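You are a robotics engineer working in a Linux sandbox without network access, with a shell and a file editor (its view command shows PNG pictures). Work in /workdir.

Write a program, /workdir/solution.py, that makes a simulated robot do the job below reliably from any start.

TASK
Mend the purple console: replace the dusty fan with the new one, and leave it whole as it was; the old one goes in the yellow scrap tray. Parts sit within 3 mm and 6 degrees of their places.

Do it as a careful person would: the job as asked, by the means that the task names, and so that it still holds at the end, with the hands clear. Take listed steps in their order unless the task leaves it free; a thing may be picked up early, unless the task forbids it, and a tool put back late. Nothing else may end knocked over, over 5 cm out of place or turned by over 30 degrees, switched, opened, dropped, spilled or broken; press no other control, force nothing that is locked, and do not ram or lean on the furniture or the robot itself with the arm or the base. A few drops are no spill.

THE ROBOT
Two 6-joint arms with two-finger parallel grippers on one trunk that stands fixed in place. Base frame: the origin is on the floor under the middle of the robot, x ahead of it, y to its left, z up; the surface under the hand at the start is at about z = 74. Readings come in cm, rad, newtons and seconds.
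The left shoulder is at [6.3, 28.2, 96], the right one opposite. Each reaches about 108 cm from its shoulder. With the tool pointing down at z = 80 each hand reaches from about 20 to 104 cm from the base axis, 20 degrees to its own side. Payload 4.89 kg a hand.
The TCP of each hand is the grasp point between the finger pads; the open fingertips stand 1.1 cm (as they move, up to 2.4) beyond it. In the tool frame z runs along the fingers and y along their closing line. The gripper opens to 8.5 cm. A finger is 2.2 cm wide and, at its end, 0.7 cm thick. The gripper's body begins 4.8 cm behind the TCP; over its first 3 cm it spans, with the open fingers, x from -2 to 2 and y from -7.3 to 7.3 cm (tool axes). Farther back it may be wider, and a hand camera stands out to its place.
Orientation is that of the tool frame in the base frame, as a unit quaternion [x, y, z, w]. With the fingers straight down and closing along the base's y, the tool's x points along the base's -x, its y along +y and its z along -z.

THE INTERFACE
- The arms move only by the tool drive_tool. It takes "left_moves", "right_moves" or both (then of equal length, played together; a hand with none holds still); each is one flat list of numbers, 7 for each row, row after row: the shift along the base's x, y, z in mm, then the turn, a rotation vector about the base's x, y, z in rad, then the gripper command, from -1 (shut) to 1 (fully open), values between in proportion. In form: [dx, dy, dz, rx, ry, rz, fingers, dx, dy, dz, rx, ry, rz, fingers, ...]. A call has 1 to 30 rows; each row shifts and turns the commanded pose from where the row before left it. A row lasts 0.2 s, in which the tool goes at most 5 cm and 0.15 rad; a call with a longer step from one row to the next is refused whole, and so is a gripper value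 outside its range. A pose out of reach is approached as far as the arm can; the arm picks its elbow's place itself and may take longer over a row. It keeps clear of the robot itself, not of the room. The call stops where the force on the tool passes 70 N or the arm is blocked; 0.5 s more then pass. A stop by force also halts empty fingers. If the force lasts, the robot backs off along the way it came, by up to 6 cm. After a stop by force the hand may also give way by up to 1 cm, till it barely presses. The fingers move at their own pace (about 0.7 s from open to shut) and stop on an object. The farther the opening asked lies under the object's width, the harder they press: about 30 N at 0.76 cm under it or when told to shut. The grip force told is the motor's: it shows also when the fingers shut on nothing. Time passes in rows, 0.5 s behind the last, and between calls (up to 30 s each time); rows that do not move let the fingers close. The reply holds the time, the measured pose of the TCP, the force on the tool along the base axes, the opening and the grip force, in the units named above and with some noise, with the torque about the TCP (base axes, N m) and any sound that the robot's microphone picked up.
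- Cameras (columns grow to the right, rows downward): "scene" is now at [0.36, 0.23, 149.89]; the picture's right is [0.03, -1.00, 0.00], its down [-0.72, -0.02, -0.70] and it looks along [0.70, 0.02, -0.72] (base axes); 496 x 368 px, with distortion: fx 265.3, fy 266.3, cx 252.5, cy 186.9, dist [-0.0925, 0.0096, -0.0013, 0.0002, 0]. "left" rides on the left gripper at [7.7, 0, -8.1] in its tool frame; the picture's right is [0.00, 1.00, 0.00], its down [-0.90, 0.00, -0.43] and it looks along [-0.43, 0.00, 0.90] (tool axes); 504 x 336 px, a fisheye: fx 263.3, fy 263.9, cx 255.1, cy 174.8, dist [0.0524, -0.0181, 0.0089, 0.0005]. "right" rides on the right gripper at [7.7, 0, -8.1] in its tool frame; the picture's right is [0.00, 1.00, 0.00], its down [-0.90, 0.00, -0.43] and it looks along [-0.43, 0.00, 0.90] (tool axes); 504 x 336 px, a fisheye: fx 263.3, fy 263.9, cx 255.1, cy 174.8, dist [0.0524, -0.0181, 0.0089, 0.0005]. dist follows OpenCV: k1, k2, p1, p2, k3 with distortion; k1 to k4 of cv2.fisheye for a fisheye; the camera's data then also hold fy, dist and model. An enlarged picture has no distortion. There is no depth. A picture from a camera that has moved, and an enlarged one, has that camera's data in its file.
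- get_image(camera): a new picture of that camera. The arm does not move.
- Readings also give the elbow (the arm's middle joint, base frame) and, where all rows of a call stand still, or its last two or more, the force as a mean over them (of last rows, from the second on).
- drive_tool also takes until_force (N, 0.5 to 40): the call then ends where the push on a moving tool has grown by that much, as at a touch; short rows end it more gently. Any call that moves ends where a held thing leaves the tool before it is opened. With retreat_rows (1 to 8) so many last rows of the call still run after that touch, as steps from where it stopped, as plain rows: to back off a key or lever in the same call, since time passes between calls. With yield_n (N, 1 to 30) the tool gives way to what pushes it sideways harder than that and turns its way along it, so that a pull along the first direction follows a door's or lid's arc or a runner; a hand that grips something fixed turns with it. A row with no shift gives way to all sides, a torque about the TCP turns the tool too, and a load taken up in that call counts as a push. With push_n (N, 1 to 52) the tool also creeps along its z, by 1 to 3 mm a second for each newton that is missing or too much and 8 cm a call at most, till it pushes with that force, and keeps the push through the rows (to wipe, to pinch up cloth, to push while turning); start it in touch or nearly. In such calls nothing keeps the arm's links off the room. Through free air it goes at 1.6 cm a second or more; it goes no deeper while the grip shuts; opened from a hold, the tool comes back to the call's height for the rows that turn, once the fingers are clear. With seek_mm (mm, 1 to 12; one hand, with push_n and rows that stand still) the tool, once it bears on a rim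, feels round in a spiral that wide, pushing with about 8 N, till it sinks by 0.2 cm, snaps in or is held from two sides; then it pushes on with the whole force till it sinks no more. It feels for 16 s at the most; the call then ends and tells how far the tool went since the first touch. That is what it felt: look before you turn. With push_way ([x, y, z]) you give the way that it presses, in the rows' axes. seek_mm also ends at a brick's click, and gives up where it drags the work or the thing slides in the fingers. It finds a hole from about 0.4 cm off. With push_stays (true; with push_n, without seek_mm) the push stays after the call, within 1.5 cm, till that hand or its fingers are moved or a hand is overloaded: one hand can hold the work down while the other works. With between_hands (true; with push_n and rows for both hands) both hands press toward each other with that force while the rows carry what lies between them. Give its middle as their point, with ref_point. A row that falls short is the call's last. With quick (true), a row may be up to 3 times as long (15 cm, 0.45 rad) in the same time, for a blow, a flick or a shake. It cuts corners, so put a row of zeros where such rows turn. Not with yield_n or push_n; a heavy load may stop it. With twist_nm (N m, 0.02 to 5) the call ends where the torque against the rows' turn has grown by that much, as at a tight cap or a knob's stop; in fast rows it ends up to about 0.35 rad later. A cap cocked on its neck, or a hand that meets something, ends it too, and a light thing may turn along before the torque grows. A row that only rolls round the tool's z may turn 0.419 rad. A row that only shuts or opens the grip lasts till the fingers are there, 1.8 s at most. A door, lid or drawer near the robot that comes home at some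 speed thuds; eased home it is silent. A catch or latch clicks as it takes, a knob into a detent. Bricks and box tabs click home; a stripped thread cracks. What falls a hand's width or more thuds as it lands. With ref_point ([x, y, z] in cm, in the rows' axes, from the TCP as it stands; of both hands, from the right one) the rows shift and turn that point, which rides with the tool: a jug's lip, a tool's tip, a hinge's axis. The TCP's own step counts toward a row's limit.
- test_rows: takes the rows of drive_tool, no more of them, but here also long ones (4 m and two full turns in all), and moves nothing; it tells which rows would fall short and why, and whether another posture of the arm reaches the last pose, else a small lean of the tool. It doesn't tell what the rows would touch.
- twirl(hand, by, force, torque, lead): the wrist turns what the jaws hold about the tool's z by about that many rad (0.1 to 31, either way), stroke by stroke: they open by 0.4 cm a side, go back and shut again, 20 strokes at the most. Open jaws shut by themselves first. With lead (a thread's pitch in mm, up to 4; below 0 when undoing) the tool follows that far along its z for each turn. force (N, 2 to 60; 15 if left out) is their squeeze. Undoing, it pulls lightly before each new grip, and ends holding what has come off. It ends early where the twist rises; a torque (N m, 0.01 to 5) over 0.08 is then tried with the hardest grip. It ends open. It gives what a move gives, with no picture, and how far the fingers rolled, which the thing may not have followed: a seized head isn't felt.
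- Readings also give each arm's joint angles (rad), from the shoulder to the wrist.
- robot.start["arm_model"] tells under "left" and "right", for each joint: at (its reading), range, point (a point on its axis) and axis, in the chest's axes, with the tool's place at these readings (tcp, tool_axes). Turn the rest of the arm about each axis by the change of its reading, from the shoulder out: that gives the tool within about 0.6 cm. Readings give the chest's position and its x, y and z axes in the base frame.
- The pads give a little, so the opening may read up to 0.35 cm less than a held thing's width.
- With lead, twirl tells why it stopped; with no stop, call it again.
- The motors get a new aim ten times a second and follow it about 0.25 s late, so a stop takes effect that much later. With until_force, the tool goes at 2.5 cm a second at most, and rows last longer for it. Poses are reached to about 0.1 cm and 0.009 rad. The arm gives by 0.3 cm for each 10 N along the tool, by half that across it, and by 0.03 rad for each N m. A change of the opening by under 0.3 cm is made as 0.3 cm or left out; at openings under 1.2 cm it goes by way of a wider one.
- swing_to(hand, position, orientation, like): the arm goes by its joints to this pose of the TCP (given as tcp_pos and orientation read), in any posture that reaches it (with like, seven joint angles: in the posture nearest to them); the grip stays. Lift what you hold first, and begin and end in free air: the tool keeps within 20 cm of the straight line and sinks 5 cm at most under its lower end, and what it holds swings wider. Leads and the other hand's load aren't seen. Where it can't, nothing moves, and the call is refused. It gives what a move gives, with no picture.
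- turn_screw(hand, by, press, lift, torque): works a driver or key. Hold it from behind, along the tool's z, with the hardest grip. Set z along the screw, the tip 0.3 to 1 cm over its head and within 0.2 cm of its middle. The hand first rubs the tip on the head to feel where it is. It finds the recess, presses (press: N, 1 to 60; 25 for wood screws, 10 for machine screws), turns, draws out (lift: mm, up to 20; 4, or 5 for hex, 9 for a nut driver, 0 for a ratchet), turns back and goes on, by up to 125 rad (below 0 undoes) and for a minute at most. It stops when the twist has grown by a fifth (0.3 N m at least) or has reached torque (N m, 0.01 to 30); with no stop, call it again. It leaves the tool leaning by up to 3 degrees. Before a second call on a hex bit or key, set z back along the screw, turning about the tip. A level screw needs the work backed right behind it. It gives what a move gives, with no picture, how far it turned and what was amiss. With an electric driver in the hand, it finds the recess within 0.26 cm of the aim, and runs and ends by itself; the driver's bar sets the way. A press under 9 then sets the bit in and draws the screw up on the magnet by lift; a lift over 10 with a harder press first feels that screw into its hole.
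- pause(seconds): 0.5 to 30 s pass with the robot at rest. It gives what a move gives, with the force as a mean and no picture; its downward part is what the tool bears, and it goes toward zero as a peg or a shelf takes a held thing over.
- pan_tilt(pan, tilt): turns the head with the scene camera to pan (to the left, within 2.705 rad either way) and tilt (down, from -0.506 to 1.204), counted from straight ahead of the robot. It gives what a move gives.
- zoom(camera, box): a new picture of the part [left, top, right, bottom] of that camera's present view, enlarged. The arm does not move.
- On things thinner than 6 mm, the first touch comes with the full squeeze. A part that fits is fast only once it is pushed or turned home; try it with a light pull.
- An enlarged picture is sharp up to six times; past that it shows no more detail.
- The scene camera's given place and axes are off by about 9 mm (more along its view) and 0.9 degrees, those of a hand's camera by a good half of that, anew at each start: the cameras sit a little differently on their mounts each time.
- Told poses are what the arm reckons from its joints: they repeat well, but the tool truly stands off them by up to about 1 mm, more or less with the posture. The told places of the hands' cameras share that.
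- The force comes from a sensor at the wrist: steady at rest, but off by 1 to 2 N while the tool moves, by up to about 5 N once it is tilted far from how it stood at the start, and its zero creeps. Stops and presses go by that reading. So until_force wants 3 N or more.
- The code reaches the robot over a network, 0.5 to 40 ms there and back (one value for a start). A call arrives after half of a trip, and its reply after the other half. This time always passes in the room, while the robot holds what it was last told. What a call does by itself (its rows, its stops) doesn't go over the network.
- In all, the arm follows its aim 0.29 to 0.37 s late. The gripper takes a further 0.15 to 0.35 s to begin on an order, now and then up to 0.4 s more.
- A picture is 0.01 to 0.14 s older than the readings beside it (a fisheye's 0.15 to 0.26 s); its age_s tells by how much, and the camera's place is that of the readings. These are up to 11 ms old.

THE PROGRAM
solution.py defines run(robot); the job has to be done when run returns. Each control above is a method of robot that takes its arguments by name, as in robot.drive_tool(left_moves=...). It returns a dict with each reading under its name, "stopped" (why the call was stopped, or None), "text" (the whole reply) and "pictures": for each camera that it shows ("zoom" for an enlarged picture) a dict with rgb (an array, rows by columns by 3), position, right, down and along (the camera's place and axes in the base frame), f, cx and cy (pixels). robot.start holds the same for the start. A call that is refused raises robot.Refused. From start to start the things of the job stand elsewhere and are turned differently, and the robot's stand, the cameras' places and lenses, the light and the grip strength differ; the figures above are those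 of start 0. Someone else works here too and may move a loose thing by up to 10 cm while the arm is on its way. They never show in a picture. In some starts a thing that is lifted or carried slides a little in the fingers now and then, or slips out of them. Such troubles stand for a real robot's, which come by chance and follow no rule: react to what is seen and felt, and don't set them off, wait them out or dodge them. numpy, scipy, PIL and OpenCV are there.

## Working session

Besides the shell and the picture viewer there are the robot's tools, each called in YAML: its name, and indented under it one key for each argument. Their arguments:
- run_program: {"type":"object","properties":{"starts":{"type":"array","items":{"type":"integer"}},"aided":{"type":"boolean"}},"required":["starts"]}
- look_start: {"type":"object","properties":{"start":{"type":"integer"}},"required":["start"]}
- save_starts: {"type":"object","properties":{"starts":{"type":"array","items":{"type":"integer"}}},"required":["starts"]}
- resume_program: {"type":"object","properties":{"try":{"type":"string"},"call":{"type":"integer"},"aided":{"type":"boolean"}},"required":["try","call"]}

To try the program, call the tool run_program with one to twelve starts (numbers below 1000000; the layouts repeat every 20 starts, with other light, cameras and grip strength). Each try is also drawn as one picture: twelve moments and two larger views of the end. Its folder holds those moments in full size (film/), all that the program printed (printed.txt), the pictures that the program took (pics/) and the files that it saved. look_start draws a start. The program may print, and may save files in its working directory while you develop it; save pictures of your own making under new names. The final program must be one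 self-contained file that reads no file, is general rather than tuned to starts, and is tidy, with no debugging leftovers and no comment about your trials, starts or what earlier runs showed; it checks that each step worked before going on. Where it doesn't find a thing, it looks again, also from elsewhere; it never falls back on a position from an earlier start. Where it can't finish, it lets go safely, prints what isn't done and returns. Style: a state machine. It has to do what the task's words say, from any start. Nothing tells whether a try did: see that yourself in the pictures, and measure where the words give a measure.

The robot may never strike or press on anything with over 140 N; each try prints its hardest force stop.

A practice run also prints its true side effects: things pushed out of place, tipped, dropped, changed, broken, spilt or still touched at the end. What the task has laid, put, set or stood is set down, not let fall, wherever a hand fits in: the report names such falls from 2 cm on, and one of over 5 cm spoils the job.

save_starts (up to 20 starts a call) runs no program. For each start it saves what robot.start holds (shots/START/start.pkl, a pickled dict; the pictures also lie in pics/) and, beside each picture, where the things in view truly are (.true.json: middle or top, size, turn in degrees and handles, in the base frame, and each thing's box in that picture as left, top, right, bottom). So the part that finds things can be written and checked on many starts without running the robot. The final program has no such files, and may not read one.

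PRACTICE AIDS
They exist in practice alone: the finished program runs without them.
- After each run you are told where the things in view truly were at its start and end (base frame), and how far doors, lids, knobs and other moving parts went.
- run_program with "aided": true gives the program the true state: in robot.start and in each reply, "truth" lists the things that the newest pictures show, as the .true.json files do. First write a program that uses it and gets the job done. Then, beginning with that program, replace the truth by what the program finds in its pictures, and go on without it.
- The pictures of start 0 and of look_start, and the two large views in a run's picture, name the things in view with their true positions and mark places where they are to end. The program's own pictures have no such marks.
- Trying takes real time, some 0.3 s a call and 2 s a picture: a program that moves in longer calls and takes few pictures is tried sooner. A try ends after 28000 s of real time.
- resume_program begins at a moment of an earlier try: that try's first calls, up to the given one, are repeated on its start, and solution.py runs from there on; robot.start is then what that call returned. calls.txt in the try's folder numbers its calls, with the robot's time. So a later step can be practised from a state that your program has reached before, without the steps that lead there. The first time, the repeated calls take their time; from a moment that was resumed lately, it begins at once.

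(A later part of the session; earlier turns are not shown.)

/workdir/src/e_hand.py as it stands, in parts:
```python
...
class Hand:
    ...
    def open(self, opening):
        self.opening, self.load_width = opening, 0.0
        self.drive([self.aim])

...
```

```bash
cd /workdir && awk '/^GRIP fan bracket/{c++} c>=1' runs/019_start7/log.txt | cut -c1-175 | head -52; grep -h -A12 "^UNCLIP fan bracket" runs/019_start*/log.txt | grep -B1 -A1 heard | cut -c1-130 | head -40
```

```text
GRIP fan bracket step 2 #74 t=99.3
   #75 101.1 r3  (79.41 1.40 82.63 y-0.3 t0.3,0.3) F [0.0, -0.1, 0.7] g 2.97  
   #76 102.3 r3  (79.49 1.41 82.70 y0.2 t-0.2,-0.2) F [-0.5, -0.1, 0.6] g 2.97  
  see p18 fan bracket (79.45 1.41 77.13 y-0.2 t-0.1,0.1) a=0.97 0.97/0.99/0.98 0.0s TRUE 79.5 1.5 77.1 y0 t0
   #78 104.2 r6 {'until_force': 6.0} (79.49 1.41 79.66 y0.2 t-0.2,-0.2) F [-0.2, 0.0, 0.7] g 2.97  
   #79 105.7 r1  (79.49 1.42 79.65 y0.2 t-0.2,-0.2) F [-0.1, 0.1, 0.9] g 1.59  ['heard: pop']
LIFT fan bracket step 2 #79 t=105.7
   #80 106.7 r4 {'until_force': 5.0} (79.49 1.42 79.82 y0.2 t-0.2,-0.2) F [-0.3, -0.2, 0.3] g 1.59 TOUCH 
   #81 107.5 r1  (79.51 1.43 79.81 y-0.3 t-0.1,0.2) F [-1.3, -0.8, 3.9] g 1.59  
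UNCLIP fan bracket step 2 #81 t=107.5
   #82 108.8 r3  (79.52 1.44 79.81 y-0.3 t-0.1,0.2) F [-0.9, -0.5, 3.7] g 1.59  
   #83 109.6 r1  (79.52 1.44 79.82 y-0.3 t-0.2,0.3) F [-0.8, -0.5, 1.2] g 1.59  
   #84 110.4 r1  (79.50 1.42 79.87 y-0.3 t-0.2,0.3) F [-0.6, -0.3, 0.4] g 1.59  
   #85 111.2 r1  (79.51 1.45 80.14 y-0.3 t-0.2,0.3) F [-0.8, 0.2, 0.0] g 1.59  
   #86 112.1 r1  (79.49 1.43 80.23 y-0.3 t-0.2,0.3) F [0.1, -0.2, 0.1] g 1.59  
   #87 112.9 r1  (79.51 1.45 80.34 y-0.3 t-0.2,0.3) F [0.0, 0.1, -0.4] g 1.59  
   #88 113.7 r1  (79.51 1.44 80.53 y-0.3 t-0.2,0.3) F [-0.1, -0.2, -0.5] g 1.59  
   #89 114.5 r1  (79.49 1.45 80.63 y-0.3 t-0.2,0.3) F [-0.4, 0.1, -0.6] g 1.59  
   #90 115.4 r1  (79.51 1.44 80.86 y-0.3 t-0.2,0.3) F [-0.8, -0.1, -0.6] g 1.59  
   #91 116.6 r3  (79.51 1.44 80.85 y-0.3 t-0.2,0.3) F [-0.6, 0.0, -0.7] g 1.59  
   #92 118.7 r7  (79.49 1.40 79.79 y-0.3 t-0.1,0.2) F [-0.2, -0.7, 4.0] g 1.59  
!! MISHAP it doesn't come off
RECOVER fan bracket step 2 #92 t=118.7
   #94 120.9 r1  (79.51 1.44 79.59 y-0.3 t-0.1,0.2) F [0.1, -0.7, 0.7] g 2.67  
PREPARE fan bracket step 2 #94 t=120.9
INSPECT fan bracket step 2 #94 t=120.9
   #95 122.1 r3  (79.44 1.41 85.69 y-0.3 t-0.1,0.2) F [0.1, -0.7, -0.1] g 2.67  
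   #96 123.4 r3  (79.55 1.40 85.76 y-0.8 t0.5,0.7) F [-0.4, -0.1, 0.1] g 3.0  
  see p19 case (79.47 -2.26 74.69 y-0.1 t-0.0,0.1) a=0.88 0.95/0.89/0.85/0.96 0.2s TRUE 79.5 -2.1 74.7 y0 t0
  see p19 fan bracket (79.46 1.34 77.31 y-0.2 t0.2,0.5) a=0.96 0.97/0.99/0.95 0.0s TRUE 79.5 1.5 77.3 y0 t0
GRIP fan bracket step 2 #97 t=123.4
   #98 125.0 r3  (79.53 1.30 82.81 y-0.3 t0.3,0.7) F [0.2, -0.1, 1.0] g 3.0  
  see p20 fan bracket (79.51 1.36 77.24 y-0.2 t0.1,0.0) a=0.98 0.97/0.99/0.98 0.0s TRUE 79.5 1.5 77.3 y0 t0
   #100 126.9 r6 {'until_force': 6.0} (79.53 1.31 79.80 y-0.3 t0.3,0.7) F [0.0, -1.0, 0.6] g 3.0  
   #101 128.3 r1  (79.53 1.35 79.82 y-0.3 t0.3,0.7) F [-0.3, 0.2, 1.4] g 1.59  
UNCLIP fan bracket step 2 #101 t=128.3
   #102 129.6 r3  (79.53 1.34 79.82 y-0.3 t0.3,0.7) F [-0.3, 0.4, 1.1] g 1.59  
   #103 130.4 r1  (79.55 1.34 79.89 y-0.3 t0.3,0.7) F [-0.2, -0.2, 0.5] g 1.59  
   #104 131.2 r1  (79.55 1.33 80.13 y-0.3 t0.3,0.7) F [0.3, -1.0, -0.1] g 1.59  
   #105 132.1 r1  (79.56 1.35 80.22 y-0.3 t0.3,0.7) F [0.6, -0.7, 0.2] g 1.59  
   #106 132.9 r1  (79.56 1.35 80.46 y-0.3 t0.3,0.7) F [-0.4, -0.7, -0.1] g 1.59  
   #107 133.7 r1  (79.55 1.31 80.57 y-0.3 t0.3,0.7) F [-0.4, -0.4, -0.3] g 1.59  
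   #108 134.6 r1  (79.55 1.33 80.71 y-0.3 t0.3,0.7) F [-0.1, -0.1, -0.2] g 1.59  
   #109 135.4 r1  (79.55 1.33 80.83 y-0.3 t0.3,0.7) F [-0.1, 0.2, 0.3] g 1.59  
   #110 136.2 r1  (79.55 1.34 81.06 y-0.3 t0.3,0.7) F [-0.1, -0.3, -0.4] g 1.59  
   #111 137.4 r3  (79.55 1.34 81.05 y-0.3 t0.3,0.7) F [-0.4, -0.2, -0.4] g 1.59  
LIFT fan bracket step 2 #111 t=137.4
   #112 138.9 r4 {'until_force': 5.0} (79.55 1.34 81.98 y-0.3 t0.3,0.7) F [-0.2, -0.1, -0.3] g 1.59  
   #113 139.9 r2  (79.54 1.34 81.97 y-0.3 t0.3,0.7) F [-0.1, -0.2, 0.0] g 1.59  
  held p21 fan bracket (79.44 1.29 79.40 y-0.1 t-0.0,0.2) slid (-0.09 -0.10 0.02 y0.1 t-0.0,0.2) a=0.83 0.78/0.94/0.92 TRUE 79.5 1.4 79.4 y0 t0
PARK fan bracket step 2 #114 t=139.9
   #115 140.8 r1  (79.54 1.34 81.97 y-0.3 t0.3,0.7) F [-0.3, -0.3, -0.2] g 1.59  
   #79 114.6 r1  (69.57 -3.35 79.70 y0.2 t0.0,0.2) F [0.5, 0.9, -2.5] g 1.6  
   #80 115.5 r1  (69.60 -3.34 79.99 y0.2 t0.0,0.2) F [0.1, 0.5, -0.4] g 1.6  ['heard: pop']
LIFT fan bracket step 2 #80 t=115.5
--
   #79 107.5 r3  (69.37 6.59 79.61 y-0.3 t0.1,-0.3) F [0.3, -1.2, 0.7] g 1.61  
   #80 108.3 r1  (69.39 6.61 79.80 y-0.3 t0.2,-0.3) F [0.6, 0.1, 0.9] g 1.61  ['heard: pop']
LIFT fan bracket step 2 #80 t=108.3
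--
   #79 108.5 r3  (74.65 6.64 79.66 y0.2 t-0.2,-0.3) F [0.0, -1.6, 0.9] g 1.59  
   #80 109.4 r1  (74.66 6.67 79.86 y0.2 t-0.1,-0.3) F [0.0, 0.2, -0.1] g 1.59  ['heard: pop']
LIFT fan bracket step 2 #80 t=109.4
--
   #78 109.9 r3  (69.65 1.57 79.62 y-0.3 t0.0,-0.1) F [0.0, -1.5, 0.3] g 1.6  
   #79 110.8 r1  (69.65 1.59 79.77 y-0.5 t0.1,-0.1) F [0.1, -0.3, 0.3] g 1.6  ['heard: pop']
LIFT fan bracket step 2 #79 t=110.8
--
UNCLIP fan bracket step 2 #78 t=109.2
   #79 110.5 r3  (69.80 6.55 79.83 y0.3 t-0.0,-0.2) F [-0.3, -0.4, 0.4] g 1.6  ['heard: pop']
   #80 111.4 r1  (69.82 6.56 79.99 y0.3 t-0.0,-0.2) F [0.0, -0.1, -0.7] g 1.6  
--
   #80 111.0 r1  (64.86 -8.33 79.68 y-0.1 t0.0,-0.0) F [0.3, -0.1, -2.3] g 1.59  
   #81 111.8 r1  (64.84 -8.34 80.01 y-0.1 t0.0,-0.0) F [0.3, -0.3, -0.5] g 1.59  ['heard: pop']
LIFT fan bracket step 2 #81 t=111.8
--
   #79 112.0 r3  (69.61 1.63 79.75 y0.1 t-0.3,-0.1) F [0.1, -2.1, 0.6] g 1.6  
   #80 113.0 r1  (69.60 1.67 79.86 y0.1 t-0.2,-0.1) F [0.4, -1.4, 0.1] g 1.6  ['heard: pop']
LIFT fan bracket step 2 #80 t=113.0
```

```bash
cd /workdir && ls runs | head -20; for r in 003 004 005 006; do for d in runs/${r}_*; do echo "== $d"; head -c 1500 $d/printed.txt; done; done 2>/dev/null | cut -c1-160 | head -90
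```

```text
002_start0
003_start0
004_start0
005_start0
006_start0
007_start0
008_start0
009_start0
010_start0
011_start0
012_start0
013_start0
014_start0
015_start0
016_start0
017_start0
017_start10
017_start17
017_start5
018_start0
== runs/003_start0
a t 2.5 [69.47, 3.0, 91.99] [-0.11  0.11 -0.  ] F [0.0, -0.2, 0.3] T [0.03, -0.01, 0.01] gap 8.53 0.0 stop None [] []
time_s: 2.5
left_tcp_pos: [60.4, 29.8, 107.54]
left_orientation: [0.0, 1.0, 0.0, 0.0]
left_ft_force: [0.0, 0.2, -0.2]
left_wrist_torque: [-0.04, 0.01, 0.0]
left_finger_gap: 8.53
left_gripper_force: 0.0
left_joint angles: [-0.023, 0.129, 0.0, 1.607, 1.737, 1.571, -0.021]
left_elbow: [11.51, 41.4, 138.1]
right_tcp_pos: [69.47, 3.0, 91.99]
right_orientation: [0.0, 1.0, -0.001, -0.001]
right_ft_force: [0.0, -0.2, 0.3]
right_wrist_torque: [0.03, -0.01, 0.01]
right_finger_gap: 8.53
right_gripper_force: 0.0
right_joint angles: [0.443, 0.752, 0.0, 1.1, 1.848, 1.573, 0.443]
right_elbow: [31.9, -28.91, 126.99]
right joints allow a turn about the tool's z of: [2.618, -3.491]
chest position: [-0.01, 0.01, 96.0]
chest axes: [[1.0, 0.0001, 0.0], [-0.0001, 1.0, 0.0], [0.0, 0.0, 1.0]]
head pan, tilt: [0.026, 0.798]
taken ['stopped', 'text', 'taken', 'truth', 'pictures']
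a t 3.5 [69.47, 2.99, 91.99] [0. 0. 0.] F [0.1, -0.1, -0.2] T [0.01, 0.01, 0.01] gap 8.53 0.1 stop None [] []
b t 6.6 [69.46, 3.01, 92.0] [ 0.16  0.   89.84] F [0.1, 0.1, 0.3] T [-0.02, 0.01, 0.01] gap 8.53 0.0 stop None [] []
b t 7.5 [69.56, 2.99, 92.01] [ 0.16 -0.   90.32] F [-0.1, -0.1, 0.0] T [0.0, -0.01, 0.01] gap 8.53 0.1 stop None [] []
b t 8.8 [69.49, 2.92, 85.99] [ 0.16  0.   89.84] F [-0.2, 0.2, 0.1] T [-0.04, -0.03, 0.02] gap 8.53 0.0 stop None [] []
shut t 10.9 [69.46, 2.95, 86.01] [-0.16 -0.   89.== runs/004_start0
down t 6.3 [69.58, 2.98, 81.75] [8.000e-02 8.000e-02 8.968e+01] F [-0.1, 0.3, 0.1] T [-0.05, 0.0, 0.01] gap 6.0 0.1 stop None [] []
grip t 8.5 [69.53, 2.98, 81.76] [ 0.16  0.   89.68] F [-0.4, -0.8, 0.9] T [-0.04, 0.1, -0.03] gap 4.2 29.9 stop None [] []
lift t 10.8 [69.56, 2.96, 83.99] [ 0.16 -0.16 90.16] F [0.2, 0.2, -9.0] T [0.03, 0.04, -0.01] gap 4.2 29.6 stop None [] []
    {'name': 'new fan', 'centre': [67.5, -14.5, 75.6], 'size': [5.6, 5.6, 1.8], 'yaw': -90.0, 'tilt': 0, 'foot_top_z': [74.7, 76.5]}
    {'name': 'console cover', 'centre': [69.5, 3.0, 80.7], 'size': [17.6, 12.6, 3.9], 'yaw': -90.0, 'tilt': 0, 'foot_top_z': [78.7, 82.7]}
    {'name': 'console case', 'centre': [69.5, 3.0, 78.9], 'size': [17.6, 12.6, 3.9], 'yaw': -90.0, 'tilt': 0, 'foot_top_z': [76.9, 80.9]}
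lift t 13.0 [69.54, 2.99, 90.07] [-0.32  0.16 90.16] F [0.1, -0.2, -8.9] T [0.1, 0.03, -0.01] gap 4.2 29.0 stop None [] []
over t 16.1 [45.99, 3.02, 89.95] [ 0.32  0.32 90.08] F [0.1, 0.0, -9.0] T [0.06, 0.04, 0.01] gap 4.2 29.0 stop None [] []
    {'name': 'new fan', 'centre': [67.5, -14.5, 75.6], 'size': [5.6, 5.6, 1.8], 'yaw': -90.0, 'tilt': 0, 'foot_top_z': [74.7, 76.5]}
    {'name': 'console cover', 'centre': [45.9, 3.0, 86.7], 'size': [17.6, 12.6, 3.9], 'yaw': -90.0, 'tilt': 0, 'foot_top_z': [84.6, 88.7]}
    {'name': 'console case', 'centre': [45.9, 3.0, 84.8], 'size': [17.6, 12.6, 3.9], 'yaw': -90.0, 'tilt': 0, 'foot_top_z': [82.8, 86.9]}
over t 17.8 [46.02, 3.09, 81.07] [ 0.16  0.   89.68] F [-== runs/005_start0
 t 4.0 [60.06, 2.99, 82.0] [  0.26 -29.91  -0.07] F [0.8, -0.6, 1.0] T [0.12, 0.19, 0.05] gap 8.53 0.1 stop None [] []
 t 10.3 [69.45, -8.01, 82.98] [ -0.25 -29.82  90.32] F [1.4, -0.2, 1.2] T [-0.06, 0.14, 0.11] gap 8.53 0.0 stop None [] []
 t 15.9 [74.02, 3.02, 86.0] [  2.61 -14.53 169.6 ] F [-0.3, 0.4, 0.6] T [-0.1, -0.07, 0.03] gap 8.53 0.1 stop None [] []
 t 27.1 [69.49, 12.8, 85.85] [  0.2  -25.89 -89.8 ] F [-0.8, -0.4, -0.1] T [0.05, -0.06, 0.05] gap 8.53 0.1 stop None [] []
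== runs/006_start0
up t 10.7 [69.54, 2.98, 81.76] [8.000e-02 8.000e-02 8.968e+01] F [0.7, -0.7, -1.3] T [0.18, 0.13, 0.07] gap 4.2 29.8 stop None [] []
up t 12.0 [69.55, 2.97, 81.78] [ 0.16  0.   89.68] F [0.0, -0.3, -4.3] T [0.0, -0.01, -0.01] gap 4.2 29.7 stop None [] []
up t 13.3 [69.55, 2.98, 81.78] [ 0.16  0.   89.68] F [0.2, -0.2, -5.0] T [0.06, 0.03, 0.01] gap 4.2 29.5 stop None [] []
up t 14.6 [69.55, 2.97, 81.9] [ 2.400e-01 -8.000e-02  8.968e+01] F [0.0, 0.0, -5.1] T [0.07, 0.0, 0.01] gap 4.2 29.6 stop None [] []
up t 15.9 [69.55, 2.97, 81.89] [ 2.400e-01 -8.000e-02  8.968e+01] F [0.1, -0.1, -5.2] T [0.08, 0.01, 0.01] gap 4.2 29.5 stop None [] []
up t 17.3 [69.56, 2.98, 82.01] [ 2.400e-01 -8.000e-02  8.968e+01] F [0.4, 0.1, -9.0] T [0.05, 0.06, 0.0] gap 4.2 29.9 stop None [] []
up t 18.6 [69.57, 2.97, 82.13] [ 2.400e-01 -8.000e-02  8.968e+01] F [0.2, -0.2, -9.0] T [0.09, 0.04, 0.01] gap 4.2 29.4 stop None [] []
up t 19.9 [69.57, 2.97, 82.12] [ 2.400e-01 -8.000e-02  8.968e+01] F [0.2, 0.1, -9.0] T [0.05, 0.04, 0.0] gap 4.2 29.4 stop None [] []
    console cover [69.5, 3.0, 78.8] -90.0 0 [76.8, 80.8]
    console case [69.5, 3.0, 77.0] -90.0 0 [75.0, 79.0]
wait t 25.5 [69.57, 2.97, 82.13] [ 2.400e-01 -8.000e-02  8.968e+01] F [0.4, 0.1, -9.0] T [0.05, 0.07, 0.01] gap 4.2 29.2 stop None [] []
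back t 26.4 [69.49, 2.98, 81.8] [ 0.16  0.   89.68] F [0.5, 0.4, -8.4] T [0.0, 0.03, 0.02] gap 4.2 29.6 stop None [] []
fast t 27.3 [69.49, 2.99, 83.54] [ 2.400e-01 -8.000e-02  8.968e+01] F [0.1, 0.0, 
```

```bash
cd /workdir && cp -r src /tmp/src_before_020 && python3 - <<'E'
import pickle
s=pickle.load(open('shots/0/start.pkl','rb'))
print([k for k in s]); print(s['arm_model']['right'].keys() if isinstance(s['arm_model']['right'],dict) else s['arm_model']['right']); print(s['arm_model']['right']['point'], s['arm_model']['left']['point'][0], s['chest position'], s['chest axes'])
import glob
for f in sorted(glob.glob('shots/*/start.pkl'))[:20]:
    s=pickle.load(open(f,'rb')); print(f, s['chest position'], s['arm_model']['right']['point'][0])
E
```

```text
['stopped', 'text', 'time_s', 'left_tcp_pos', 'left_orientation', 'left_ft_force', 'left_wrist_torque', 'left_finger_gap', 'left_gripper_force', 'left_joint angles', 'left_elbow', 'right_tcp_pos', 'right_orientation', 'right_ft_force', 'right_wrist_torque', 'right_finger_gap', 'right_gripper_force', 'right_joint angles', 'right_elbow', 'chest position', 'chest axes', 'head pan, tilt', 'pictures', 'arm_model']
dict_keys(['at', 'range', 'point', 'axis', 'slides', 'tcp', 'tool_axes'])
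[[6.0, -42.0, 0.0], [2.94, -28.54, 0.0], [2.94, -28.54, 0.0], [13.45, -39.59, 41.78], [50.83, -31.08, 33.6], [48.01, -18.69, 33.6], [57.77, -16.47, 23.6]] [6.0, 42.0, 0.0] [-0.01, 0.01, 96.0] [[1.0, 0.0, 0.0], [0.0, 1.0, 0.0], [0.0, 0.0, 1.0]]
shots/0/start.pkl [-0.01, 0.01, 96.0] [6.0, -42.0, 0.0]
shots/1/start.pkl [-0.01, -0.0, 96.0] [6.0, -42.0, 0.0]
shots/10/start.pkl [-0.01, -0.0, 95.99] [6.0, -42.0, 0.0]
shots/11/start.pkl [-0.01, -0.0, 96.01] [6.0, -42.0, 0.0]
shots/12/start.pkl [0.02, -0.02, 96.02] [6.0, -42.0, 0.0]
shots/13/start.pkl [0.02, -0.0, 96.0] [6.0, -42.0, 0.0]
shots/14/start.pkl [-0.02, -0.0, 96.0] [6.0, -42.0, 0.0]
shots/15/start.pkl [-0.01, 0.02, 96.01] [6.0, -42.0, 0.0]
shots/16/start.pkl [0.0, -0.0, 96.0] [6.0, -42.0, 0.0]
shots/17/start.pkl [-0.0, 0.01, 96.02] [6.0, -42.0, 0.0]
shots/18/start.pkl [-0.0, 0.01, 95.99] [6.0, -42.0, 0.0]
shots/19/start.pkl [-0.0, 0.0, 96.01] [6.0, -42.0, 0.0]
shots/2/start.pkl [0.01, -0.01, 95.99] [6.0, -42.0, 0.0]
shots/3/start.pkl [0.0, 0.01, 96.02] [6.0, -42.0, 0.0]
shots/4/start.pkl [-0.0, -0.0, 96.01] [6.0, -42.0, 0.0]
shots/5/start.pkl [0.01, 0.0, 96.01] [6.0, -42.0, 0.0]
shots/6/start.pkl [0.01, 0.01, 96.0] [6.0, -42.0, 0.0]
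shots/7/start.pkl [-0.0, 0.01, 96.0] [6.0, -42.0, 0.0]
shots/8/start.pkl [0.0, -0.0, 95.99] [6.0, -42.0, 0.0]
shots/9/start.pkl [0.0, -0.01, 95.99] [6.0, -42.0, 0.0]
```

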